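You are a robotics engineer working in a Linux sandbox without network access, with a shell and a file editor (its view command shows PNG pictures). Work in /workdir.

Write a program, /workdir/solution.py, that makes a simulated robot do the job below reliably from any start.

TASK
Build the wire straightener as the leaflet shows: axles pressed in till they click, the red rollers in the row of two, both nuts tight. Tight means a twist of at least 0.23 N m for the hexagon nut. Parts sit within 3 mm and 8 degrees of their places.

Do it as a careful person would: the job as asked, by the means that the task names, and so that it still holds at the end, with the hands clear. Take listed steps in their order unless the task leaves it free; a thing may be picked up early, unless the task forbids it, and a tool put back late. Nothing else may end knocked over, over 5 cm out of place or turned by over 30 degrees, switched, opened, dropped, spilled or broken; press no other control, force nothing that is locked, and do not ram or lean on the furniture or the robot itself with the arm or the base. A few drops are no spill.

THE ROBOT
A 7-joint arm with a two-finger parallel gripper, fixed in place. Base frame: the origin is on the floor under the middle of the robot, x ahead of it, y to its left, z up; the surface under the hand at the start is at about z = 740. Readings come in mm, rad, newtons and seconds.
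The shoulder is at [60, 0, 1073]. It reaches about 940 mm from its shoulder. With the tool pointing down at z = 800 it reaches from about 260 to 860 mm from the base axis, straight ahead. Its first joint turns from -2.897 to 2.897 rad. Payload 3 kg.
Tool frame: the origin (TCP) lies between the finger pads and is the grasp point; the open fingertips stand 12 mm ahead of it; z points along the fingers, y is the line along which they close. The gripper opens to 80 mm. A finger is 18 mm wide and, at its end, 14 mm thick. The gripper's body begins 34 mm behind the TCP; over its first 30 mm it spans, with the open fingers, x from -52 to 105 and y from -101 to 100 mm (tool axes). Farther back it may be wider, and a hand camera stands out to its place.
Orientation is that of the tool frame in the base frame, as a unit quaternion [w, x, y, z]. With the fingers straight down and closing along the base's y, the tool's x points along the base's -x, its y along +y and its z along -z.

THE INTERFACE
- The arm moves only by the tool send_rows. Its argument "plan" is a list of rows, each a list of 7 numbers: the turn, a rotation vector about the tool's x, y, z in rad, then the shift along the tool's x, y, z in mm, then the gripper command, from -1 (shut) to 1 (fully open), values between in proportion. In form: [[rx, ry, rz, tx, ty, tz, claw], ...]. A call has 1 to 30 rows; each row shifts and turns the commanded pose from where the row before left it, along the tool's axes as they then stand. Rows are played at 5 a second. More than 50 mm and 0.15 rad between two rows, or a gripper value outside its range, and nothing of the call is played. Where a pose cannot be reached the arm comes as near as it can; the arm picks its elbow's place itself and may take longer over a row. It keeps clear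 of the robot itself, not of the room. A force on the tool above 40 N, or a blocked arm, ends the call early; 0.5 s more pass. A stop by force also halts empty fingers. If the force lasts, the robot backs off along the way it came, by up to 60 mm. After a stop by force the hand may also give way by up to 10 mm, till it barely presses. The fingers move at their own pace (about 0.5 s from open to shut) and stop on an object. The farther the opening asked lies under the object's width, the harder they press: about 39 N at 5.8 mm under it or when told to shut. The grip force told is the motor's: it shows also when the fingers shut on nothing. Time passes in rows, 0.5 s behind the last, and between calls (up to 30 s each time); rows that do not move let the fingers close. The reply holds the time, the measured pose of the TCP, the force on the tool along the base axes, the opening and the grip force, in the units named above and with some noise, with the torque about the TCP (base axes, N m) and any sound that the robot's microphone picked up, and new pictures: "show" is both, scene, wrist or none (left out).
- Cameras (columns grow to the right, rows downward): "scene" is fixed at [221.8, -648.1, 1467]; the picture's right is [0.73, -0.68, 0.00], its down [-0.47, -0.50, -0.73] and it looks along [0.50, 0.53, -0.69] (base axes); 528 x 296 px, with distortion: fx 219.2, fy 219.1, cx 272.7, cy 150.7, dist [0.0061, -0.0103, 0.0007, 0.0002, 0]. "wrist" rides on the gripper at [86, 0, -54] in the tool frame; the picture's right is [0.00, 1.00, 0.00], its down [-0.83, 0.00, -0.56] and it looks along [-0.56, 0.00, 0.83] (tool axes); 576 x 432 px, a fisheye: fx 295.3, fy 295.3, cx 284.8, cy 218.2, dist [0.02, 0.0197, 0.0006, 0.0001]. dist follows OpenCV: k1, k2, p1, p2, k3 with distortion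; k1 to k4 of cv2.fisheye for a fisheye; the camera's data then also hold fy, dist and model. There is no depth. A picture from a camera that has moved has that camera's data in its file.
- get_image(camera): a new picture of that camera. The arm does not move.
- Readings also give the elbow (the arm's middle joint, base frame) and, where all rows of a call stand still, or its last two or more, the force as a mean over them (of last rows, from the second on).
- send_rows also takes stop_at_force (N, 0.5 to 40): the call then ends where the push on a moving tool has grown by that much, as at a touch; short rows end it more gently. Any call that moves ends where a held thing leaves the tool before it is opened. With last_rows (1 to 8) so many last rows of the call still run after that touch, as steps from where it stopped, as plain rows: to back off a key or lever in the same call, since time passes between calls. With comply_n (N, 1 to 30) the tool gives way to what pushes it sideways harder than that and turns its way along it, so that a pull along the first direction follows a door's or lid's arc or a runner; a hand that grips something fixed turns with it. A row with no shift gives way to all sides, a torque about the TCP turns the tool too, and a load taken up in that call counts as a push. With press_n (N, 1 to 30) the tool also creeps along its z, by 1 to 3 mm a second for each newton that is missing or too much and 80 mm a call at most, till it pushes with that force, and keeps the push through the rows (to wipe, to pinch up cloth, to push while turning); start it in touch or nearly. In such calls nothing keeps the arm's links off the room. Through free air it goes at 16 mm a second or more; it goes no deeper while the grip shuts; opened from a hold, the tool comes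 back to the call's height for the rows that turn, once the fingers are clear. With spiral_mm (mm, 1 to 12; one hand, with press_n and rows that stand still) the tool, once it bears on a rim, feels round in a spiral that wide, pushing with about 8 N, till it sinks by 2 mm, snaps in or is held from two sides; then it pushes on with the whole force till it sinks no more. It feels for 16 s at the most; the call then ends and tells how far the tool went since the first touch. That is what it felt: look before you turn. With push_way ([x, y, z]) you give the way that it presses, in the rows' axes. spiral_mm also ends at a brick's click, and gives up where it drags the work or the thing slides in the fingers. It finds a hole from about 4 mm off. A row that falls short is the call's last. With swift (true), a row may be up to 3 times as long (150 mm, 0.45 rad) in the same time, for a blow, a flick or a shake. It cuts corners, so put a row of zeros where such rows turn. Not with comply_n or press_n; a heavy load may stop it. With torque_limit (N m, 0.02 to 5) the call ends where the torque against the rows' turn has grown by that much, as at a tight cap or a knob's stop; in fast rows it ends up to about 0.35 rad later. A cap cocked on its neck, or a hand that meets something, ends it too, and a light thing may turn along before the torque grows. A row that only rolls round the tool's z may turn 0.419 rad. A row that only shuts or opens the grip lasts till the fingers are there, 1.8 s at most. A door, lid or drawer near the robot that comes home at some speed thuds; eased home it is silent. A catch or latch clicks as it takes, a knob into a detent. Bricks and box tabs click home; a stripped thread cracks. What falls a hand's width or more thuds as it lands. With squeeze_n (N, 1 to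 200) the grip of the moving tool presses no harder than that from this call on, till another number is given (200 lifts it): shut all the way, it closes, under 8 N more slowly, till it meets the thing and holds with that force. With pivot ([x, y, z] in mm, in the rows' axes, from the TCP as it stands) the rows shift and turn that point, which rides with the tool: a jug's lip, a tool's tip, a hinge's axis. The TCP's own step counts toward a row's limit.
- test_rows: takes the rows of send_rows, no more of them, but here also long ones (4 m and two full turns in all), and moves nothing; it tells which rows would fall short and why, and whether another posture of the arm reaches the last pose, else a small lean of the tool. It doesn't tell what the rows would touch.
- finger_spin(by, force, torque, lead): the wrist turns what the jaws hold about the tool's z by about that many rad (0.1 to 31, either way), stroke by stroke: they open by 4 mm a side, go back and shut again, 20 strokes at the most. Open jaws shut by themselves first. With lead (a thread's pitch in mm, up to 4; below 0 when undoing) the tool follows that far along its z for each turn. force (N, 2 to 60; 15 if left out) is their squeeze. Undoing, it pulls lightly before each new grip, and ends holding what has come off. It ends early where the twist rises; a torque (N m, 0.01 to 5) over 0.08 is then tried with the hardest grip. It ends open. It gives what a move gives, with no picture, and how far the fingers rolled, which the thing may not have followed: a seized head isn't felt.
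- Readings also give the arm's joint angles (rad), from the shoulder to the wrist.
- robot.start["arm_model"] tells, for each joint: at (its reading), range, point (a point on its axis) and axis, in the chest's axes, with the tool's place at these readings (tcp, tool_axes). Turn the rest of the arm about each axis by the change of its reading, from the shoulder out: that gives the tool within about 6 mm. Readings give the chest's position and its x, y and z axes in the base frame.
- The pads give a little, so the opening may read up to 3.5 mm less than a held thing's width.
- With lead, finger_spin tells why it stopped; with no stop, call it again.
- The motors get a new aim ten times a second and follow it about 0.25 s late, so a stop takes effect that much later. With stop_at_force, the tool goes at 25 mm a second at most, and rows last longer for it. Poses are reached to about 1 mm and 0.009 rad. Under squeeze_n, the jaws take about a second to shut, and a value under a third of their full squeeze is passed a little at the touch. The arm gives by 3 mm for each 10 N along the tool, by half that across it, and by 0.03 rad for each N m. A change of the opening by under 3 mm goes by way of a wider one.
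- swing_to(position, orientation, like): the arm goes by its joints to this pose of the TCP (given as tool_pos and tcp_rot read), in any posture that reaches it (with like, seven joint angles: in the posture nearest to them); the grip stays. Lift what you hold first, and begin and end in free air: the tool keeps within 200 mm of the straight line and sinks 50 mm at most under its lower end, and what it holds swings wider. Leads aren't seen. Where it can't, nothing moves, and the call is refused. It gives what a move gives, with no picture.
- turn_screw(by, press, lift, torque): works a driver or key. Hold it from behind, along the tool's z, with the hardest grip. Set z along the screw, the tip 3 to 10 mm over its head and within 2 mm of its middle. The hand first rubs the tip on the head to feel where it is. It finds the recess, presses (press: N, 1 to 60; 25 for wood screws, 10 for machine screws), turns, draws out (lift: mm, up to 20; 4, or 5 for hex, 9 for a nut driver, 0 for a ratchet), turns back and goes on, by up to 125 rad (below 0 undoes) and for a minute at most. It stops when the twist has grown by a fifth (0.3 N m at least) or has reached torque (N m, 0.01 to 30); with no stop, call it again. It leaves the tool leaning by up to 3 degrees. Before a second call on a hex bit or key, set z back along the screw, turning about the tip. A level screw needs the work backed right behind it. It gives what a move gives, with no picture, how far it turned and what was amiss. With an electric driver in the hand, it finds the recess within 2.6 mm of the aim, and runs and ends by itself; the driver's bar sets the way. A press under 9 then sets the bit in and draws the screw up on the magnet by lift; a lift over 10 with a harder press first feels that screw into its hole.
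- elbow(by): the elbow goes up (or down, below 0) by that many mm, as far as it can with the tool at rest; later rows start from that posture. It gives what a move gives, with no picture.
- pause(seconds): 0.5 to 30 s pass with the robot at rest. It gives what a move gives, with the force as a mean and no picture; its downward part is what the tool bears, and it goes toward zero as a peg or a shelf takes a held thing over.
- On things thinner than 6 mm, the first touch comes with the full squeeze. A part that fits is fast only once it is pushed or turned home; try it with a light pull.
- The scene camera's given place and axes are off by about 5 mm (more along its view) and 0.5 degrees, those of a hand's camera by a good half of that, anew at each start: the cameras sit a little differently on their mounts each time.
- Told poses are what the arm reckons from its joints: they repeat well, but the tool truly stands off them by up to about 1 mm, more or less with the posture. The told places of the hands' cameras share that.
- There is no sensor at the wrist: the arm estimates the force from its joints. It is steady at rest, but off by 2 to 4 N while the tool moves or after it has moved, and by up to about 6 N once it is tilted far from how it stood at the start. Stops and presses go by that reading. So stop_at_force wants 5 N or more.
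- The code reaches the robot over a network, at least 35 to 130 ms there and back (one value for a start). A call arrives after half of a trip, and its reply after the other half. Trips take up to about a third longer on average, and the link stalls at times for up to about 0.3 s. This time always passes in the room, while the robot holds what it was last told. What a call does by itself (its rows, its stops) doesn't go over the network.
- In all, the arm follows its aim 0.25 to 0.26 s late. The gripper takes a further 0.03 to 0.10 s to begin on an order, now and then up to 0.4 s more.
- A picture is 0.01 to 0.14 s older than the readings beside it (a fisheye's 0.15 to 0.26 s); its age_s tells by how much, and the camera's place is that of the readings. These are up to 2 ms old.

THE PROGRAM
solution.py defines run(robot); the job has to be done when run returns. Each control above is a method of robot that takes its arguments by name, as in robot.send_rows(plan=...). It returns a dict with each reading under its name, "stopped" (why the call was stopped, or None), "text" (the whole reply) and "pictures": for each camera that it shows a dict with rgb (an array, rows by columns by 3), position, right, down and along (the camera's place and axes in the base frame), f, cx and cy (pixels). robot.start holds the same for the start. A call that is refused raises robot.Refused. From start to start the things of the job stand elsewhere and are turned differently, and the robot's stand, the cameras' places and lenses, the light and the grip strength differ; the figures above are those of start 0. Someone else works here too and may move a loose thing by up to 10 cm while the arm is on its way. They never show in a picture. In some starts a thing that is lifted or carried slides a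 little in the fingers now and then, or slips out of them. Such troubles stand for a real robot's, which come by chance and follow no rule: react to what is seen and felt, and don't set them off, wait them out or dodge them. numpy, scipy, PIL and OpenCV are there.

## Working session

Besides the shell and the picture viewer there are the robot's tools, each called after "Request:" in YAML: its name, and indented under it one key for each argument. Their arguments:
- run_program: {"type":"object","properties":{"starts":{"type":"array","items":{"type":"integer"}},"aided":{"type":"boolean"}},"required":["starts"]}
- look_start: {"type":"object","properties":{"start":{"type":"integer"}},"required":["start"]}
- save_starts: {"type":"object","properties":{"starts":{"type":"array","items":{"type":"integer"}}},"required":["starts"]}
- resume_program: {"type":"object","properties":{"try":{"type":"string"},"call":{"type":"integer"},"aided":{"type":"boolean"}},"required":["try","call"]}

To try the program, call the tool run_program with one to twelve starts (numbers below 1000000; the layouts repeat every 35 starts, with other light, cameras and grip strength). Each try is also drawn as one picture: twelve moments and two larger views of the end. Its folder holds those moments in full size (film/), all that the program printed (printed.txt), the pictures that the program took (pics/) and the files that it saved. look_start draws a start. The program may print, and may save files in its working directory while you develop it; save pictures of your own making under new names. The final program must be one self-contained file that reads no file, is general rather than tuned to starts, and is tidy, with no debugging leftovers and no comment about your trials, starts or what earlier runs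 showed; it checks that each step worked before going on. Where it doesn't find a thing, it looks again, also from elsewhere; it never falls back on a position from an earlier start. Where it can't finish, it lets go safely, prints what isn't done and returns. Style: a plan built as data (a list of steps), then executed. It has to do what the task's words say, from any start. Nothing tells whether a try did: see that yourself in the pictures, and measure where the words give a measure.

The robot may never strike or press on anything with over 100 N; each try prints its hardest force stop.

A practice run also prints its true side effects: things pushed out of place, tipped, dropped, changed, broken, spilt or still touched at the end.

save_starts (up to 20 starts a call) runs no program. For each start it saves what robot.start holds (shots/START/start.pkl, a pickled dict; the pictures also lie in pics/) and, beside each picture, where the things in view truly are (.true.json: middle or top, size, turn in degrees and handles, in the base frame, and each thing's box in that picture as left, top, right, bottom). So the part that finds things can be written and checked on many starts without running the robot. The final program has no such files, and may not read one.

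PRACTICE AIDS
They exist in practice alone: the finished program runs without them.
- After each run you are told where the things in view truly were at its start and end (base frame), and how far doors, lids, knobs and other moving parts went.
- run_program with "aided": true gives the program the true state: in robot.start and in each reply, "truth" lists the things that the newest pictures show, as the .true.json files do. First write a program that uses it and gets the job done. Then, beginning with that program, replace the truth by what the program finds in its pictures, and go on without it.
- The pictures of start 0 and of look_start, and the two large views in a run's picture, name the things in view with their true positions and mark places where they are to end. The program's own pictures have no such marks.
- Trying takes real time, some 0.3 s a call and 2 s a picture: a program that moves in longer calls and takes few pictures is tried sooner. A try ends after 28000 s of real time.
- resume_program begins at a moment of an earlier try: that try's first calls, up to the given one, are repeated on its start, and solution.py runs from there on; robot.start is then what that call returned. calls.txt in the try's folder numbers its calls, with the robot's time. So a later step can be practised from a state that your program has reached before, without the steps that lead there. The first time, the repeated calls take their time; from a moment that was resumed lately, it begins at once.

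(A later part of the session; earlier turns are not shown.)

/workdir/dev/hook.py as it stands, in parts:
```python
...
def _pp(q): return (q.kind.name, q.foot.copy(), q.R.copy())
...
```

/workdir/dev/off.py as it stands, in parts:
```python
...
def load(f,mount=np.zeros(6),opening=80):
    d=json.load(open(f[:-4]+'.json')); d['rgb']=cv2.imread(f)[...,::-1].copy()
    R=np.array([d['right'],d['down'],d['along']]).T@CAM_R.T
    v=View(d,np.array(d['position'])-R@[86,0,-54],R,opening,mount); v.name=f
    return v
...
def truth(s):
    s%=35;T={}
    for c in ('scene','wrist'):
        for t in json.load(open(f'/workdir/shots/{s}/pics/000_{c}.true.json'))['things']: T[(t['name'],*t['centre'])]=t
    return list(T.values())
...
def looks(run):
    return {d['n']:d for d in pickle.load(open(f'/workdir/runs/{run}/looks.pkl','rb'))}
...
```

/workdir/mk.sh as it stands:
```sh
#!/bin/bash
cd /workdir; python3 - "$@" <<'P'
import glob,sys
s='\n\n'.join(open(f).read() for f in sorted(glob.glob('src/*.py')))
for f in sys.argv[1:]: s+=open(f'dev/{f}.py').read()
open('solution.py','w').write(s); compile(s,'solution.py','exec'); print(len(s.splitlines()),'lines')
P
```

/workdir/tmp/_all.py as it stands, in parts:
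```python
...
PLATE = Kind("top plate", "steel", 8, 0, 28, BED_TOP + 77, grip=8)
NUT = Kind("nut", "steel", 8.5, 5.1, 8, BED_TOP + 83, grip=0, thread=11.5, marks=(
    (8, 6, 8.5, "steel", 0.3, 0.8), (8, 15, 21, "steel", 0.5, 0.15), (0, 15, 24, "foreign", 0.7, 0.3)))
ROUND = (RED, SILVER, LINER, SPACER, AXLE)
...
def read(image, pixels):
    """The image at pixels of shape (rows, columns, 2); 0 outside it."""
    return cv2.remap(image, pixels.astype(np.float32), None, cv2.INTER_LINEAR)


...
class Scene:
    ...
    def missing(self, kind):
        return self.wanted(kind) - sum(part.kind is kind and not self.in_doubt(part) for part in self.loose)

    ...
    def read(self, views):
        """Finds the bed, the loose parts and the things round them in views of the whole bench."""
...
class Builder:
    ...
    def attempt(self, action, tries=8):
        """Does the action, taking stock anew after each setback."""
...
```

```bash
cd /workdir; cat src/60_build.py
```

```text
# Building

HOVER, HIGH = 900.0, 1045.0
CALM = 22.0
SIXTH = np.pi / 3


def eye(az, radius, lean):
    """The pose that puts the camera high over the bench at that bearing and distance."""
    pose = Pose(heading(az) * radius + 1130 * UP, az, lean)
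    pose = pose.shifted(-pose.R @ [86, 0, -54])
    return pose.shifted(-heading(az) * max(apart(pose.p - 210 * pose.R[:, 2], SHOULDER) - 715, 0))


class Builder:
    def __init__(self, robot):
        self.arm = Arm(robot)
        self.scene = Scene()
        self.surveys = 0

    @property
    def cruise(self):
        """The height at which the hand, and what it holds, pass over the parts and the studs."""
        hold = self.arm.hold
        if not hold:
            return 920.0
        return STUD_TOP + 22 + (hold.part.foot[2] if hold.straight else 85)

    @property
    def pace(self):
        return CALM if self.arm.hold else 45.0

    def rise(self, z):
        if self.arm.p[2] < z - 2:
            self.arm.go(self.arm.aim.at(z), step=min(self.pace, 30))

    def travel(self, pose):
        """Over the parts to the pose, drawing the hand in where something tall is in the way."""
        arm = self.arm
        self.rise(self.cruise)
        way = [pose.at(max(self.cruise, pose.p[2]))]
        tall = self.scene.fixtures[self.scene.fixtures[:, 2] > STUD_TOP]
        gaps = [clearance(on, 80, tall) for on in [arm.aim, *arm.path(way)]]
        if min(gaps) < min(30, gaps[0] - 3, gaps[-1] - 3):
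            radius = min(np.hypot(*arm.p[:2]), np.hypot(*pose.p[:2]), 520)
            way[:0] = [end._replace(p=heading(azimuth(end.p)) * radius + end.p[2] * UP) for end in (arm.aim, way[0])]
        arm.go(*way, pose, step=self.pace)

    def look(self, pose):
        self.travel(pose)
        return self.arm.look()

    def choose(self, options):
        """The first of the options whose pose the arm can reach from above."""
        for option in options[:24]:
            if self.arm.reaches(option.pose.at(max(self.cruise, option.pose.p[2])), option.pose):
                return option
        return None

    def spot_bed(self):
        """The bed's rough place, seen from the nearest bearing or else from others."""
        self.rise(HIGH)
        for az in sorted(np.arange(-1.5, 1.6, 0.75), key=lambda az: abs(az - azimuth(self.arm.p))):
            ground = Map([self.look(eye(az, 540, 0.45))], heading(az) * 540, 330, 4.0)
            bed, score = ground.slab(ground.share("blue", BED_TOP), BED_SIZE)
            if score > 0.7:
                return bed
        raise Setback("the bed is not to be seen")

    def prepare(self):
        """Finds the bed, corrects the camera's mount on it, and surveys the bench."""
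        bed = self.spot_bed()
        az, over = azimuth(bed), at_height(bed, 950)
        self.travel(Pose(at_height(bed, HIGH), az))
        poses = [Pose(over, az), Pose(over, az + 1.5), Pose(over + heading(az) * 50, az, 0.5),
                 Pose(over - heading(az) * 90 - 20 * UP, az, -0.2), Pose(over, az - 1.5)]
        values, support = calibrate([self.look(pose) for pose in poses], bed)
        if support < 0.65:
            raise Setback("the views of the bed disagree")
        self.scene.bed, self.arm.mount = Frame(*values[:3]), values[3:]
        self.survey()

    def survey(self):
        """Looks over the whole bench, each time from somewhat different places."""
        shift = (0, 1, -1)[self.surveys % 3]
        self.surveys += 1
        az = azimuth(self.scene.bed) + 0.12 * shift
        self.rise(self.cruise)
        self.arm.grip(80)
        inner = 440 + 40 * shift
        poses = [eye(az + by, inner, 0.5) for by in (0, -0.4, -0.8)]
        poses += [eye(az + by, 660, 0.3) for by in (-0.7, -0.35, 0, 0.35, 0.7)]
        poses += [eye(az + by, inner, 0.5) for by in (0.8, 0.4)]
        self.scene.read([self.look(pose) for pose in poses])

    def ways_to_take(self, part, others, least=2.5):
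        return ranked(grasps(part), self.scene.around(part, others), least)

    def plan_grasp(self, parts):
        """A part and the way to take it: fallen parts come first, then those that are easiest."""
        scene = self.scene
        plans = [(part, options) for part in parts for options in [self.ways_to_take(part, scene.loose)] if options]
        plans.sort(key=lambda plan: (scene.in_doubt(plan[0]), plan[0].axis[2] > 0.9, plan[1][0].cost))
        for part, options in plans:
            option = self.choose(options)
            if option:
                return part, option
        return None

    def plan_clearing(self, parts):
        """A standing part that keeps the hand from one of these, and the way to take it."""
        movable = [part for part in self.scene.loose if part.upright and part.kind in ROUND]
        for part in parts:
            def blockers(option):
                return [other for other in movable
                        if other is not part and clearance(option.pose, option.opening, other.points) < 5]

            options = self.ways_to_take(part, [other for other in self.scene.loose if other not in movable])
            option = self.choose(sorted(options, key=lambda option: option.cost + 60 * len(blockers(option))))
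            plan = option and self.plan_grasp(blockers(option))
            if plan:
                return plan
        return None

    def plan_shifting(self, parts):
        """A fallen part, the stroke that soonest rolls or drags it into reach, and the fingertips' pose on it."""
        scene = self.scene
        ways = [(part, quarter) for part in parts if not part.upright for quarter in range(4)]
        for distance in range(15, 300, 15):
            for part, quarter in list(ways):
                way = heading(part.place.yaw + quarter * np.pi / 2)
                moved = Part(part.kind, part.foot + distance * way, part.R)
                cloud = scene.around(moved, [other for other in scene.loose if other is not part])
                if moved.place.covers([part.kind.height - 8, 2 * part.kind.radius - 2], cloud).any():
                    ways.remove((part, quarter))
                elif ranked(grasps(moved), cloud, least=6):
                    ways.remove((part, quarter))
                    stroke = way * (22 if quarter % 2 else min(distance, 60))
                    cloud = scene.around(part, scene.loose)
                    option = self.choose(ranked(touches(part, way), np.vstack([cloud, cloud - stroke]), least=1.5))
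                    if option:
                        return part, stroke, option.pose
        raise Setback(f"no {parts[0].kind.name} is within reach")

    def inspect(self, part, grasp):
        """Looks at the part from two sides, and notes exactly where it is."""
        above = grasp._replace(lean=float(np.clip(grasp.lean, -0.5, 0.3)))
        distance = (max(HOVER, grasp.p[2] + 90) - grasp.p[2]) / np.cos(above.lean)
        above = above.shifted(-distance * above.R[:, 2])
        asides = [above.shifted(30 * UP + side * above.R[:, 1]) for side in (50, -50)]
        aside = max(asides, key=lambda pose: min(clearance(pose, 80, self.scene.fixtures), 30)
                    - 0.01 * apart(pose.p, self.arm.p))
        views = [self.look(aside)]
        self.arm.go(above)
        views.append(self.arm.look())
        found, support = locate(views, part, self.scene.known)
        if support < 0.45:
            self.scene.doubted.append(part)
            raise Setback(f"the {part.kind.name} is not where it seemed to be")
        part.foot, part.R = found.foot, found.R

    def approach(self, pose, part, opening):
        """Brings the fingers down to just over the part."""
        arm = self.arm
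        arm.grip(opening)
        above = pose.shifted(max(part.points[:, 2].max() + 14 - lowest(pose), 0) * UP)
        if abs(pose.yaw - arm.yaw) + abs(pose.lean - arm.aim.lean) > 0.3 or apart(pose.p, arm.p) > 15:
            self.travel(pose.at(self.cruise))
        arm.go(pose.at(max(arm.p[2], above.p[2])), above, step=CALM)

    def shift(self, part, stroke, pose):
        """Moves a fallen part by one stroke of the fingertips; across its length it rolls half as far."""
        arm = self.arm
        self.approach(pose, part, 0)
        arm.move(pose.shifted(-4 * UP), step=3, stop_at_force=6)
        arm.go(arm.aim.shifted(-1.5 * UP))
        arm.move(arm.aim.shifted(stroke), step=3, stop_at_force=15)
        arm.go(arm.aim.shifted(6 * UP), step=2)
        gone = (arm.p - pose.p) * [1, 1, 0]
        part.foot = part.foot + (gone + part.axis * (gone @ part.axis)) / 2
        self.rise(self.cruise)
        arm.grip(80)
        self.inspect(part, pose.shifted(gone))

    def pick(self, part, option):
        """Closes the fingers on the part; False if a close look shows that the hand has no room."""
        arm = self.arm
        self.inspect(part, option.pose)
        plan = self.plan_grasp([part])
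        if not plan:
            return False
        _, grasp, opening, hold = plan[1]
        self.approach(grasp, part, opening)
        arm.move(grasp, step=10, stop_at_force=9)
        if arm.p[2] > grasp.p[2] + 2.5:
            self.scene.doubted.append(part)
            raise Setback(f"the hand met something on its way to the {part.kind.name}")
        arm.grip(0)
        if abs(arm.opening - hold.width + 0.3) > 2.2:
            arm.grip(opening)
            self.scene.doubted.append(part)
            raise Setback(f"the fingers did not close on the {part.kind.name}")
        hold.part.foot += (grasp.p - arm.p) @ grasp.R * [1, 0, 1]
        arm.hold = hold
        self.scene.loose.remove(part)
        return True

    def follow_hold(self, view):
        """Corrects how the part sits in the fingers."""
        arm = self.arm
        if arm.hold.kind is not NUT:
            found, support = fit_held(view, arm.held)
            if support > 0.4:
                arm.hold = Hold(found, arm.p, arm.R)

    def plan_parking(self):
        """A free spot for the held part, from which it is easy to take again, and the pose for it."""
        hold, scene = self.arm.hold, self.scene
        cloud = scene.cloud(scene.loose, PLAN)
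        things = cKDTree(cloud[:, :2])
        reach = np.linalg.norm(scene.room - SHOULDER[:2], axis=1)
        worth = np.minimum(things.query(scene.room)[0], 125) - 0.04 * np.linalg.norm(scene.room - self.arm.p[:2], axis=1)
        worth -= np.maximum(np.abs(reach - 550) - 150, 0)
        for spot in scene.room[np.argsort(-worth)[:900:30]]:
            around, options = near(cloud, spot), []
            for yaw in yaws_round(spot, 0, np.pi / 6):
                pose = hold.resting(spot, yaw)
                part = hold.at(pose.p, pose.R)
                if things.query(part.points[:, :2])[0].min() > 15:
                    again = [Option(0, pose, 0)] if part.upright else ranked(grasps(part), around)
                    options += [Option(option.cost, pose, hold.width + 14) for option in again[:1]]
            option = self.choose(ranked(options, around)[:4])
            if option:
                return spot, option.pose
        raise Setback(f"there is no room to put the {hold.kind.name} down")

    def park(self):
        """Puts the held part down on the bench."""
        arm = self.arm
        self.rise(self.cruise)
        spot, pose = self.plan_parking()
        self.follow_hold(self.look(pose.at(self.cruise)))
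        pose = arm.hold.resting(spot, pose.yaw)
        arm.go(pose.at(self.cruise), pose.shifted(15 * UP), step=CALM)
        arm.move(pose.shifted(-5 * UP), step=3, stop_at_force=6)
        part = arm.held
        arm.release(arm.hold.width + 16)
        rested = (Part.standing if part.upright else Part.lying)(part.kind, part.place, TABLE)
        self.scene.loose.append(rested.reversed() if part.inverted else rested)
        self.rise(self.cruise)

    def seat_options(self, step, period=np.pi / 12):
        """The poses in which the hand can hold the part on its seat."""
        hold, target = self.arm.hold, self.scene.seated(step)
        offset = 0.0
        if hold.kind is PLATE:
            pose = hold.pose(target.foot, 0.0)
            offset, period = target.place.yaw - hold.at(pose.p, pose.R).place.yaw, 2 * np.pi
        options = [Option(0, hold.pose(target.foot, yaw), hold.width + 12) for yaw in yaws_round(target.foot, offset, period)]
        cloud = near(self.scene.cloud(self.scene.loose), target.foot)
        beside = np.linalg.norm(cloud[:, :2] - target.foot[:2], axis=1) > 13
        return ranked(options, cloud[beside & (cloud[:, 2] > target.floor + 1)], least=0.5)

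    def line_up(self, step):
        """Brings the part over its seat and looks at both; returns the tool's pose on the seat."""
        arm, kind = self.arm, step.kind
        option = self.choose(self.seat_options(step))
        if not option:
            raise Setback(f"the hand cannot bring the {kind.name} to its seat")
        view = self.look(option.pose.at(self.cruise))
        self.follow_hold(view)
        if not self.scene.follow_bed([view.without([arm.held])]):
            raise Setback("the bed is no longer where it was")
        if not arm.hold.straight:
            raise Setback(f"the {kind.name} has turned in the fingers")
        seat = min((option.pose for option in self.seat_options(step)),
                   key=lambda pose: abs(pose.yaw - option.pose.yaw), default=option.pose)
        arm.go(seat.at(self.cruise), step=CALM)
        arm.go(seat.shifted((kind.mouth + 5 - kind.seat) * UP), step=CALM)
        return seat

    def lower(self, end):
        """Lowers the part to the pose by feel, seeking the way in if it stops short; True if it got there."""
        arm = self.arm
        for _ in range(3):
            arm.move(end._replace(p=at_height(arm.aim.p, end.p[2] - 2.5)), step=5, stop_at_force=8)
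            if arm.p[2] < end.p[2] + 3:
                return True
            before = arm.p[2]
            arm.press(8, spiral_mm=5)
            if arm.p[2] > before - 2:
                break
        return arm.p[2] < end.p[2] + 3

    def press_home(self):
        """Presses an axle in till it clicks; without a click, a light pull has to show that it is fast."""
        arm = self.arm
        for force in (22, 28):
            arm.press(force)
            if arm.clicked:
                return True
        arm.press(2)
        return not arm.move(arm.aim.shifted(10 * UP), step=2, stop_at_force=13)

    def mount(self, step):
        """Fits the held part; False if it is an axle that does not click, and so has to be turned over."""
        arm, kind = self.arm, step.kind
        for _ in range(3):
            seat = self.line_up(step)
            arm.clicked = False
            if not self.lower(seat.shifted(kind.thread * UP)):
                continue
            if kind is NUT:
                self.screw_down(step, seat)
                return True
            if kind is not AXLE:
                arm.press(10)
                if abs(arm.p[2] - seat.p[2]) > 3:
                    continue
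            elif not self.press_home():
                self.rise(self.cruise)
                arm.hold = Hold(arm.held.reversed(), arm.p, arm.R)
                return False
            arm.release(arm.hold.width + 12)
            return True
        raise Setback(f"the {kind.name} did not go home")

    def swing_room(self, step):
        """The yaws, whole sixths of a turn apart, between which the hand can turn a nut on its stud."""
        arm = self.arm
        clear = np.array([option.pose.yaw for option in self.seat_options(step)])
        first = last = arm.aim.yaw
        for way in (1, -1) * 5:
            yaw = (first if way > 0 else last) + way * SIXTH
            if first - last < 4.5 * SIXTH and np.any(np.abs(clear - yaw) < 0.1) and arm.reaches(arm.aim._replace(yaw=yaw)):
                first, last = max(first, yaw), min(last, yaw)
        return first, min(last, first - SIXTH)

    def screw_down(self, step, seat):
        """Turns the nut on, stroke by stroke, till its corners force the hardest grip open."""
        arm = self.arm
        stud, flats = arm.p, arm.opening
        first, last = self.swing_room(step)
        turned, forced = 0.0, 0

        def take_anew():
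            arm.release(28)
            arm.roll(first - arm.aim.yaw)
            arm.grip(0)
            arm.move(arm.aim._replace(p=at_height(stud, seat.p[2] + max(NUT.thread - turned * PITCH / (2 * np.pi), 0.5))))

        while forced < 2:
            turned += first - last
            if turned > 85:
                raise Setback("the nut does not get tight")
            take_anew()
            openings = []
            for angle in (last - first + SIXTH / 2, -SIXTH / 2):
                arm.roll(angle)
                openings.append(arm.opening)
            forced = forced + 1 if max(openings) > flats + 0.8 else 0
        take_anew()
        self.tighten(flats)
        arm.release(28)

    def tighten(self, flats):
        """Turns on slowly, and lingers where the corners begin to lift the fingers: the twist is greatest there."""
        arm = self.arm
        for _ in range(15):
            before = arm.opening
            arm.roll(-SIXTH / 15)
            if before < arm.opening < flats + 1.5:
                arm.rest(25)

    def make_room(self):
        """Moves those parts aside that the build would shut in."""
        for _ in range(6):
            parts = [part for part in self.scene.loose if self.scene.shut_in(part)]
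            plan = self.plan_grasp(parts) or self.plan_clearing(parts)
            if not plan:
                return
            if self.pick(*plan):
                self.park()

    def carry_out(self, step):
        """Takes a part, if need be freeing it or setting it or others down on the way, and fits it."""
        for _ in range(30):
            parts = [part for part in self.scene.loose if part.kind is step.kind]
            if not parts:
                raise Setback(f"no {step.kind.name} is to be seen")
            plan = self.plan_grasp(parts) or self.plan_clearing(parts)
            if not plan:
                self.shift(*self.plan_shifting(parts))
            elif self.pick(*plan):
                if self.arm.hold.kind is step.kind and self.arm.hold.straight and self.mount(step):
                    self.scene.done.append(step)
                    return
                self.park()
        raise Setback(f"no good hold was found on the {step.kind.name}")

    def recover(self):
        """Frees the hand and looks round; a part that was lost over its seat may have dropped onto it."""
        if self.scene.bed is None:
            return
        seated = self.scene.seated(PLAN[len(self.scene.done)])
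        if self.arm.hold:
            self.park()
        elif apart(self.arm.p, seated.foot) < 15:
            self.scene.loose.append(Part(seated.kind, seated.foot + seated.kind.thread * UP, seated.R))
        self.survey()

    def attempt(self, action, tries=8):
        """Does the action, taking stock anew after each setback."""
        for count in range(tries):
            try:
                if count:
                    self.recover()
                return action()
            except Setback as setback:
                print(f"Setback: {setback}")
        raise Setback("too many setbacks")

    def withdraw(self):
        """Puts down what the hand still holds, and takes the hand clear."""
        try:
            if self.arm.hold:
                self.park()
            self.rise(self.cruise)
            self.travel(eye(azimuth(self.arm.p), 440, 0.5))
        except Setback as setback:
            print(f"The hand could not withdraw: {setback}")


def run(robot):
    builder = Builder(robot)
    try:
        builder.attempt(builder.prepare, tries=3)
        builder.attempt(builder.make_room)
        for step in PLAN:
            builder.attempt(partial(builder.carry_out, step))
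    except Setback:
        print("Not done:", ", ".join(step.kind.name for step in PLAN[len(builder.scene.done):]))
    builder.withdraw()
```

```bash
cd /workdir; cat dev/hook.py dev/off.py tmp/ed.py tmp/lg.py tmp/at.py tmp/sv.py tmp/t23.py tmp/t9.py; ls shots | head -50; ls runs; nproc
```

```text
# ---- dev hook
import sys as _sys, pickle as _pk, time as _time
_L = open('log.txt', 'w'); _LOOKS = []; _N = [0]; _PRE = []; _TRUTH = {}
def _log(*a):
    print(*a, file=_L, flush=True)
def _f(x):
    if isinstance(x, Pose): return f'Pose({np.round(x.p,1).tolist()},{x.yaw:.2f},{x.lean:.2f})'
    if isinstance(x, Frame): return f'({x.x:.1f},{x.y:.1f},{np.degrees(x.yaw):.1f})'
    if isinstance(x, Part): return f'{x.kind.name}@{_f(x.place)}' + (f'z{x.floor:.0f}' if abs(x.floor-742) > 3 else '') + ('' if x.axis[2] > 0.999 else f'ax{x.axis[2]:.3f}')
    if isinstance(x, Kind): return x.name
    if isinstance(x, View): return f'V{getattr(x,"n",0)}'
    if isinstance(x, Hold): return f'Hold({x.kind.name},{_f(x.part.foot)},{x.slant:.3f})'
    if isinstance(x, (list, tuple)): return '[' + ' '.join(map(_f, x[:22])) + ']'
    if isinstance(x, np.ndarray): return str(np.round(x, 2).tolist()) if x.size < 12 else 'arr'
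    if isinstance(x, float): return f'{x:.2f}'
    if callable(x) or isinstance(x, (Builder, Scene, Map, Arm)): return ''
    return str(x)[:60]
class _Spy:
    def __init__(s, r): s._r = r; s.start = r.start; s.Refused = r.Refused
    def __getattr__(s, name):
        def call(**k):
            _N[0] += 1
            for h in _PRE: h(name, k)
            r = getattr(s._r, name)(**k)
            if r.get('truth') and k.get('show'): _TRUTH[_N[0]] = r['truth']
            who = []; f = _sys._getframe(1)
            while f and len(who) < 3:
                if f.f_code.co_name not in ('w', 'move', 'rest', 'go', '_send', '<genexpr>', '_look', '<listcomp>'): who.append(f.f_code.co_name)
                f = f.f_back
            s.who = '<'.join(who)
            if name == 'test_rows':
                if 'would fall short' in r: _log(f'  #{_N[0]} test', r['text'][:110])
                return r
            t = [l for l in r['text'].split('\n') if not l.startswith(('joint', 'elbow', 'chest', 'tcp_rot', 'stops so', 'time_s', 'tool_pos', 'wrist_force', 'moment', 'opening', 'finger_force', 'picture', 'mean force'))]
            o = {a: b for a, b in k.items() if a not in ('plan', 'show', 'push_way')}
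            _log(f'  #{_N[0]} t{r.get("time_s")} {s.who} n{len(k.get("plan",[]))} {o or ""} p{_f(np.array(r["tool_pos"]))} F{_f(np.array(r["wrist_force"]))} Mz{r["moment"][2]} o{r["opening"]} g{r["finger_force"]}', ' ; '.join(t)[:260])
            if 'crack' in r['text']: print('CRACK', _N[0])
            return r
        return call
def _spy(owner, name, after=None):
    get = (lambda: owner[name]) if isinstance(owner, dict) else (lambda: getattr(owner, name))
    old = get()
    def w(*a, **k):
        t = _time.process_time()
        r = old(*a, **k)
        t = _time.process_time() - t
        _log(name, _f(a), '->', _f(r), after(*a) if after else '', f'cpu{t:.1f}' if t > 1 else '')
        return r
    if isinstance(owner, dict): owner[name] = w
    else: setattr(owner, name, w)
_old_look = Arm.look
def _pp(q): return (q.kind.name, q.foot.copy(), q.R.copy())
def _look(self, *a):
    v = _old_look(self, *a); v.n = _N[0]
    b = _B[0]
    _LOOKS.append(dict(n=v.n, who=self.robot.who, p=v.tool_p, R=v.tool_R, opening=v.opening, mount=self.mount, bed=b.scene.bed and tuple(b.scene.bed), done=len(b.scene.done), truth=_TRUTH.pop(v.n, None),
                       held=self.hold and _pp(self.held), parts=[_pp(q) for q in b.scene.loose], doubted=[_pp(q) for q in b.scene.doubted], fixtures=b.scene.fixtures if 'survey' not in self.robot.who else None))
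    _pk.dump(_LOOKS, open('looks.pkl', 'wb'))
    return v
Arm.look = _look
_B = [None]
_old_init = Builder.__init__
def _init(self, robot): _B[0] = self; _old_init(self, _Spy(robot))
Builder.__init__ = _init
for _n in ('fit_standing', 'calibrate', 'fit_held', 'fit_lying', 'fit_bed'):
    if _n in globals(): _spy(globals(), _n)
for _n in ('plan_grasp', 'plan_clearing', 'plan_parking', 'plan_shifting', 'shift', 'line_up', 'spot_bed', 'park', 'carry_out', 'press_home', 'lower'):
    if hasattr(Builder, _n): _spy(Builder, _n)
_spy(Builder, 'pick', lambda s, *a: _f(s.arm.hold))
_spy(Scene, 'read', lambda s, *a: _f(s.loose) + _f(s.bed))
_spy(Map, 'peaks'); _spy(Map, 'match')
_old_sb = Setback.__init__
def _sb(self, *a): _log('SETBACK', *a); print('#', _N[0], end=' '); _old_sb(self, *a)
Setback.__init__ = _sb
import glob, json, sys, os, time, pickle
import numpy as np, cv2
_src=''.join(open(f).read()+'\n\n' for f in sorted(glob.glob('/workdir/src/*.py')))
open('/workdir/tmp/_all.py','w').write(_src)
exec(compile(_src,'/workdir/tmp/_all.py','exec'),globals())
np.set_printoptions(precision=2,suppress=True,linewidth=160)
CAM_R=np.array([[0,1,0],[-.829,0,-.559],[-.559,0,.829]]).T
def load(f,mount=np.zeros(6),opening=80):
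    d=json.load(open(f[:-4]+'.json')); d['rgb']=cv2.imread(f)[...,::-1].copy()
    R=np.array([d['right'],d['down'],d['along']]).T@CAM_R.T
    v=View(d,np.array(d['position'])-R@[86,0,-54],R,opening,mount); v.name=f
    return v
def views_of(run,mount=np.zeros(6)):
    return [load(f,mount) for f in sorted(glob.glob(f'/workdir/runs/{run}/pics/*_wrist.png'))]
def truth(s):
    s%=35;T={}
    for c in ('scene','wrist'):
        for t in json.load(open(f'/workdir/shots/{s}/pics/000_{c}.true.json'))['things']: T[(t['name'],*t['centre'])]=t
    return list(T.values())
def save(name,ims,cols=2,scale=1):
    ims=[np.clip(i,0,255).astype(np.uint8) for i in ims]
    ims=[np.dstack([i]*3) if i.ndim==2 else i for i in ims]
    h=max(i.shape[0] for i in ims);w=max(i.shape[1] for i in ims)
    ims=[cv2.copyMakeBorder(i,0,h-i.shape[0]+2,0,w-i.shape[1]+2,0) for i in ims]
    while len(ims)%cols: ims.append(ims[0]*0)
    im=np.vstack([np.hstack(ims[i:i+cols]) for i in range(0,len(ims),cols)])
    if scale!=1: im=cv2.resize(im,None,fx=scale,fy=scale,interpolation=cv2.INTER_CUBIC if scale>1 else cv2.INTER_AREA)
    cv2.imwrite(name,im[...,::-1])
KINDS={k.name:k for k in (AXLE,LINER,SPACER,RED,SILVER,PLATE,NUT)}
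def looks(run):
    return {d['n']:d for d in pickle.load(open(f'/workdir/runs/{run}/looks.pkl','rb'))}
def V(run,n,L={}):
    if run not in L: L[run]=looks(run)
    d=L[run][n]; f=sorted(glob.glob(f'/workdir/runs/{run}/pics/*_wrist.png'),key=lambda s:int(os.path.basename(s).split('_')[0]))[1+list(L[run]).index(n)]
    j=json.load(open(f[:-4]+'.json')); j['rgb']=cv2.imread(f)[...,::-1].copy()
    m=d['mount'] if np.any(d['mount']) else list(L[run].values())[-1]['mount']
    v=View(j,d['p'],d['R'],d['opening'],m); v.d=d; v.n=n
    return v
def draw(view,outline=(),centre=None,half=60,sc=3,col=(0,255,0),label=None,gain=1.0):
    """crop round a 3D point (or whole picture), with outline dots"""
    if centre is None: o=np.zeros(2); size=(576,432)
    else: o=np.round(view.project(np.array(centre,float)))-half; size=(2*half,2*half)
    A=np.array([[sc,0,(-o[0]+.5)*sc-.5],[0,sc,(-o[1]+.5)*sc-.5]])
    im=np.clip(cv2.warpAffine(view.rgb,A,(int(size[0]*sc),int(size[1]*sc)),flags=cv2.INTER_CUBIC)*gain,0,255).astype(np.uint8)
    for l,*_ in outline:
        for p in view.project(l): cv2.circle(im,tuple(np.round(A@[*p,1]).astype(int).tolist()),1 if sc>2 else 0,col,-1)
    cv2.putText(im,label or str(getattr(view,'n','')),(4,14),0,.5,(255,255,0))
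    return im
def part_of(t): return Part(KINDS[t[0]],t[1].copy(),t[2].copy())
class FakeArm:
    hold=None; p=np.array([400,200,1000.])
    def reaches(s,*a): return True
def state(run,n):
    """a builder with the scene as it was at look n"""
    L=looks(run); d=L[n]; sc=Scene(); sc.bed=Frame(*d['bed']); sc.done=PLAN[:d['done']]
    sc.loose=[part_of(t) for t in d['parts']]; sc.doubted=[part_of(t) for t in d['doubted']]
    sc.fixtures=[L[k]['fixtures'] for k in L if k<=n and L[k]['fixtures'] is not None][-1]
    B=Builder.__new__(Builder); B.scene=sc; B.arm=FakeArm(); return B
def sub(f,a,b):
    f='/workdir/src/'+f; s=open(f).read(); assert s.count(a)==1,(f,a,s.count(a)); open(f,'w').write(s.replace(a,b))
def cut(f,a,b,new):
    f='/workdir/src/'+f; s=open(f).read(); i=s.index(a); j=s.index(b,i) if b else len(s); open(f,'w').write(s[:i]+new+s[j:])
import sys,re
# lg.py run from to [filter]
run=sys.argv[1];a=int(sys.argv[2]);b=int(sys.argv[3]);pat=sys.argv[4] if len(sys.argv)>4 else None
n=0
for l in open(f'/workdir/runs/{run}/log.txt'):
    m=re.match(r'\s+#(\d+)',l)
    if m: n=int(m[1])
    if not a<=n<=b: continue
    if pat:
        if not re.search(pat,l): continue
    elif re.search(r'survey|^peaks|^match|look<_look|travel<|rise<(?!.*stopped)',l): continue
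    l=re.sub(r'<\w+<\w+','',l); l=l.replace("the commanded pose now lies on the row's line, as far along as the tool got",'').replace('; the commanded pose is now the measured one','').replace('stop_at_force','saf')
    l=re.sub(r"(plan_grasp|plan_clearing|plan_rolling) .* -> ",r"\1 ",l); l=re.sub(r"^read .*?(\S+ \S*@\S*ax0).*",r"read \1",l)
    print(l.strip()[:210])
exec(open('/workdir/dev/off.py').read())
# at.py run:first:x,y,z[:half] -> the nearest views of a survey
ims=[]
for a in sys.argv[1:]:
    q=a.split(':'); p=np.array([float(x) for x in q[2].split(',')]); h=int(q[3]) if len(q)>3 else 40
    L=looks(q[0]); Vs=[V(q[0],n) for n in [n for n in L if n>=int(q[1])][:10]]
    Vs=[v for v in Vs if read(v.open,v.project([[p]]))[0,0]>.5]; Vs.sort(key=lambda v:np.linalg.norm(v.p-p))
    ims+=[draw(v,[(circle(22,p[2],16)+[p[0],p[1],0],0)],p,h,150/h,gain=1.2) for v in Vs[:5]]+[np.zeros((300,300,3))]*(5-len(Vs))
save('tmp/a.png',ims,5)
# sv.py run first_call_of_survey [done]  -> re-read a survey offline
exec(open('/workdir/tmp/t9.py').read().split("if __name__")[0])
_nl=Scene._note_likeliest
def nl(s,views,guesses,least):
    R=sorted([(locate(views,p,s.known),sc) for p,sc in guesses if s.missing(p.kind)>0],key=lambda r:-r[0].support**2*r[1])
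    if R: print('   ',R[0][0].found.kind.name,least,' '.join(f"{'S' if f.found.upright else 'L'}({f.found.middle[0]:.0f},{f.found.middle[1]:.0f},{f.found.floor:.0f}){sc:.2f}*{f.support:.2f}" for f,sc in R[:7]))
    _nl(s,views,guesses,least)
Scene._note_likeliest=nl
def resurvey(r,a,done=None):
    L=looks(r); ns=[n for n in L if n>=a][:10]; Vs=[V(r,n) for n in ns]; d=L[ns[0]]
    n0=[n for n in L if L[n]['bed']][:10]
    sc=Scene(); sc.bed=Frame(*L[n0[0]]['bed']); sc.read([V(r,n) for n in n0])
    sc.loose=[part_of(t) for t in d.get('parts',[])]; sc.bed=Frame(*d['bed'])
    sc.done=PLAN[:d['done'] if done is None else done]
    t0=time.time(); sc.read(Vs)
    print(r,a,len(sc.done),round(time.time()-t0,1),'missing',{k.name:sc.missing(k) for k in KINDS.values() if sc.missing(k)})
    return sc,Vs
if __name__=='__main__':
    ims=[]
    for a in sys.argv[1:]:
        q=a.split(':'); sc,Vs=resurvey(q[0],*map(int,q[1:])); ims.append(show(sc,Vs))
    save('tmp/a.png',ims,min(2,len(ims)))
exec(open('/workdir/tmp/sv.py').read().split('\nif __name__')[0])
for r in sys.argv[1:]:
    L=looks(r); ns=[n for n in L if 'survey' in L[n]['who']]
    firsts=ns[10::10]
    for a in firsts:
        if os.environ.get('LO') and not int(os.environ['LO'])<=a<=int(os.environ['HI']): continue
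        resurvey(r,a)
exec(open('/workdir/dev/off.py').read())
M=pickle.load(open('tmp/mounts.pkl','rb'))
N={AXLE:'roller axle',LINER:'bronze liner',SPACER:'black spacer tube',RED:'red grooved roller',SILVER:'silver grooved roller',NUT:'',PLATE:'top plate'}
def show(sc,V):
    m=Map(V,sc.bed,780)
    for v in V: v.material=(lambda old,v: (lambda n: v.rgb[...,n] if n in (0,1,2) else old(n)))(v.material,v)
    im=np.ascontiguousarray(np.dstack([m.share(k,TABLE) for k in range(3)]).astype(np.uint8))
    px=lambda p:((np.array(p[:2])-m.corner)/2).astype(int)
    c=sc.cloud(sc.loose); c=c[np.argsort(c[:,2])]
    for p in c:
        x,y=px(p)
        if 0<=x<m.size and 0<=y<m.size: im[y,x]=(0,255,0) if p[2]<780 else (255,255,0) if p[2]<840 else (255,0,255)
    for p in sc.loose: cv2.putText(im,p.kind.name[:3]+('' if p.upright else ' L'),tuple((px(p.place)+[6,0]).tolist()),0,.4,(255,255,255))
    return im
if __name__=='__main__':
  ims=[]
  for s in M:
    V=views_of(f'012_start{s}',M[s][3:])[-15:]
    t0=time.time()
    sc=Scene(); sc.bed=Frame(*M[s][:3]); sc.read(V)
    print(s,round(time.time()-t0,1),len(sc.loose),len(sc.fixtures),len(sc.room))
    out=[]
    for p in sc.loose:
        T=np.array([t['centre'][:2] for t in truth(s) if t['name']==N[p.kind]]+[[0,0]])
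        top=p.foot+p.axis*p.kind.height
        W=sorted(V,key=lambda v:np.linalg.norm(v.p-top)+1e3*(read(v.open,v.project(top[None,None]))[0,0]<1))[:2]
        f,sup=fit_standing(W,p)
        out.append(f"{p.kind.name[:3]} {min(np.linalg.norm(T-f.middle[:2],axis=1).min(),9):.1f}/{sup:.2f}")
    print('  ',' '.join(out))
    ims.append(show(sc,V))
  save('tmp/a.png',[ims[i] for i in (0,3,4,5)],2)
0
1
10
11
12
13
14
15
16
17
18
19
2
20
21
22
23
24
25
26
27
28
29
3
30
31
32
33
34
4
5
6
7
8
9
002_start1
004_start0
005_start0
006_start0
007_start0
008_start0
009_start3
010_start0
011_start0
012_start1
012_start2
012_start3
012_start4
012_start5
012_start6
013_start0
014_start0
015_start1
015_start2
016_start1
016_start3
016_start4
016_start5
016_start6
016_start7
017_start0
018_start8
018_start9
019_start8
020_start8
021_start2
021_start3
022_start2
022_start3
023_start0
024_start8
024_start9
025_start10
025_start11
025_start12
025_start13
025_start14
025_start8
2
```

```bash
cd /workdir; cat > tmp/t30.py <<'E'
exec(open('/workdir/dev/off.py').read())
from collections import Counter
c=Counter()
for s in range(35):
    for t in truth(s): c[t['name']]+=1
print(c)
for s in (9,11):
    for t in truth(s):
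        if 'span' in t['name'] or 'rest' in t['name'] or 'nut' in t['name']: print(s,t)
L=looks('024_start9')
seen=set()
for n,d in L.items():
    for t in d['truth'] or []:
        if t['name'] not in seen and ('span' in t['name'] or 'rest' in t['name'] or 'nut' in t['name']): seen.add(t['name']); print(n,t)
E
python3 tmp/t30.py
```

```text
Counter({'bronze liner': 175, 'silver grooved roller': 105, 'red grooved roller': 70, 'black spacer tube': 70, 'roller axle': 70, 'straightener bed': 35, 'top plate': 35})
```

```bash
cd /workdir; rm -f tmp/a.png; python3 tmp/lg.py 025_start11 0 40 'survey' | head -3; python3 tmp/at.py 025_start11:12:499,61,748:60 025_start11:12:520,130,757:110
```

```text
#14 t24.3 grip n1  p[480.6, 302.3, 949.7] F[0.4, -0.3, 1.8] Mz-0.12 o80.1 g0.0
#15 t27.7 travel n14  p[414.6, 260.8, 1042.0] F[0.9, 0.6, 2.1] Mz-0.22 o80.1 g0.0
#16 t28.5 look n1  p[414.7, 260.7, 1041.9] F[0.9, 0.1, 1.3] Mz-0.26 o80.1 g0.1
```

View /workdir/tmp/a.png

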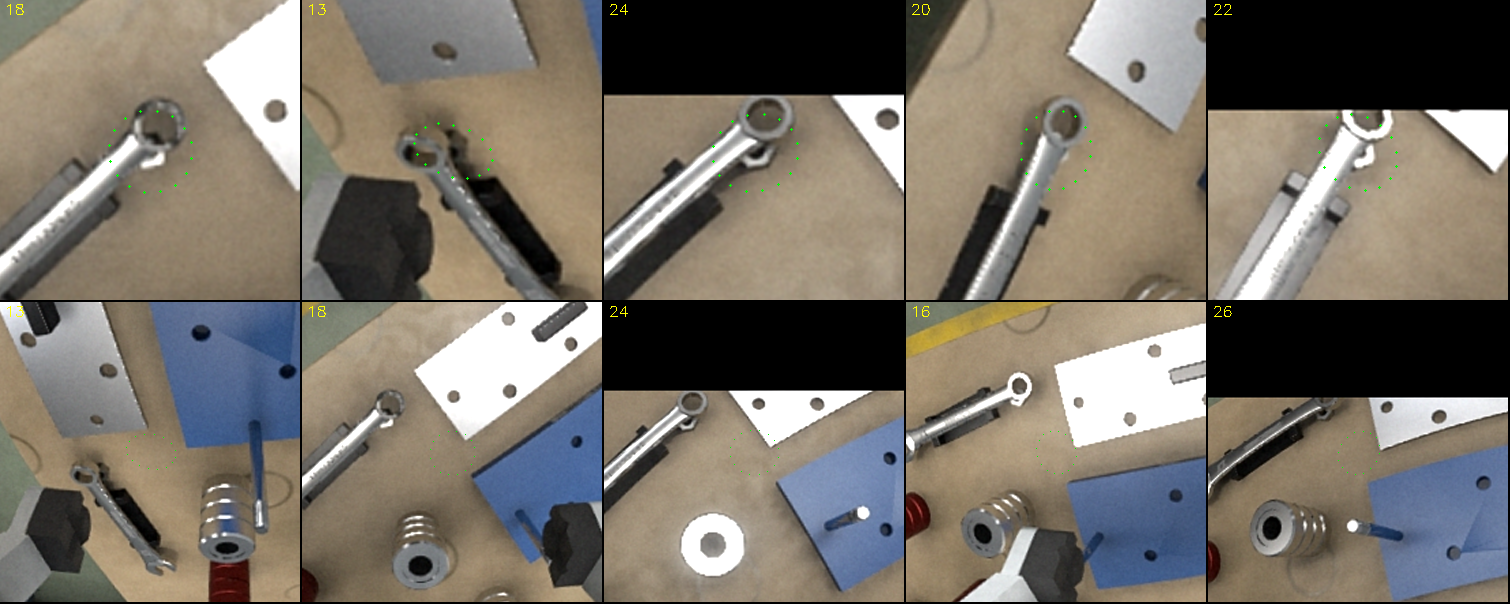

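```bash
cd /workdir; ls runs/025_start11 runs/024_start9; cat runs/025_start11/printed.txt | head -40; python3 - <<'E'
import pickle
from collections import Counter
L=pickle.load(open('/workdir/runs/024_start9/looks.pkl','rb'))
c=Counter()
for d in L:
    for t in d['truth'] or []: c[t['name']]+=1
print(c)
E
```

```text
runs/024_start9:
calls.txt
film
film.png
log.txt
looks.pkl
pics
printed.txt
solution.py

runs/025_start11:
calls.txt
film
film.png
log.txt
looks.pkl
pics
printed.txt
solution.py
# 174 Setback: the bronze liner has turned in the fingers
# 258 Setback: the bronze liner slipped out of the fingers
# 354 Setback: the spacer tube slipped out of the fingers
# 488 Setback: the fingers did not close on the silver roller
# 684 Setback: the nut is not where it seemed to be
# 706 Setback: no nut is within reach
# 727 Setback: no nut is within reach
# 748 Setback: no nut is within reach
# 769 Setback: no nut is within reach
# 790 Setback: no nut is within reach
# 811 Setback: no nut is within reach
# 832 Setback: no nut is within reach
# 832 Not done: nut
Counter({'bronze liner': 415, 'silver grooved roller': 249, 'red grooved roller': 166, 'black spacer tube': 166, 'roller axle': 166, 'straightener bed': 83, 'top plate': 83})
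```

```bash
cd /workdir; ls shots/15 shots/15/pics; ls tmp | head -100; python3 - <<'E'
import json
d=json.load(open('/workdir/shots/15/pics/000_scene.true.json')); print({k:(v if k!='things' else v[:2]) for k,v in d.items()})
E
```

```text
shots/15:
pics
start.pkl

shots/15/pics:
000_scene.json
000_scene.png
000_scene.true.json
000_wrist.json
000_wrist.png
000_wrist.true.json
_all.py
a.png
at.py
b.png
ed.py
fix0.npy
lg.py
m.py
m1.png
m2.png
map.py
mont.py
mounts.pkl
prof
seats.py
sv.py
t.py
t1.py
t10.py
t11.py
t12.py
t13.py
t14.py
t15.py
t16.py
t17.py
t18.py
t19.py
t2.py
t20.py
t21.py
t22.py
t23.py
t3.py
t30.py
t4.py
t5.py
t6.py
t7.py
t8.py
t9.py
tab.py
v.py
w0.png
{'time_s': 0.0, 'things': [{'name': 'straightener bed', 'centre': [359.0, 390.0, 800.0], 'size': [296.0, 120.0, 120.0], 'yaw': -46.0, 'tilt': 0, 'foot_top_z': [740.0, 860.0], 'box': [190, 111, 293, 169]}, {'name': 'bronze liner', 'centre': [180.0, 566.0, 778.0], 'size': [32.0, 32.0, 76.0], 'yaw': -159.0, 'tilt': 0, 'foot_top_z': [740.0, 816.0], 'box': [314, 145, 329, 162]}]}
```

```bash
cd /workdir; cat > dev/prep.py <<'E'


def run(robot):
    builder = Builder(robot)
    builder.attempt(builder.prepare, tries=3)
    _pk.dump(dict(parts=[_pp(q) for q in builder.scene.loose], mount=builder.arm.mount), open('end.pkl', 'wb'))
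    print({k.name: builder.scene.missing(k) for k in (*ROUND, NUT, PLATE) if builder.scene.missing(k)})
E
./mk.sh hook prep
```

```text
1669 lines
```

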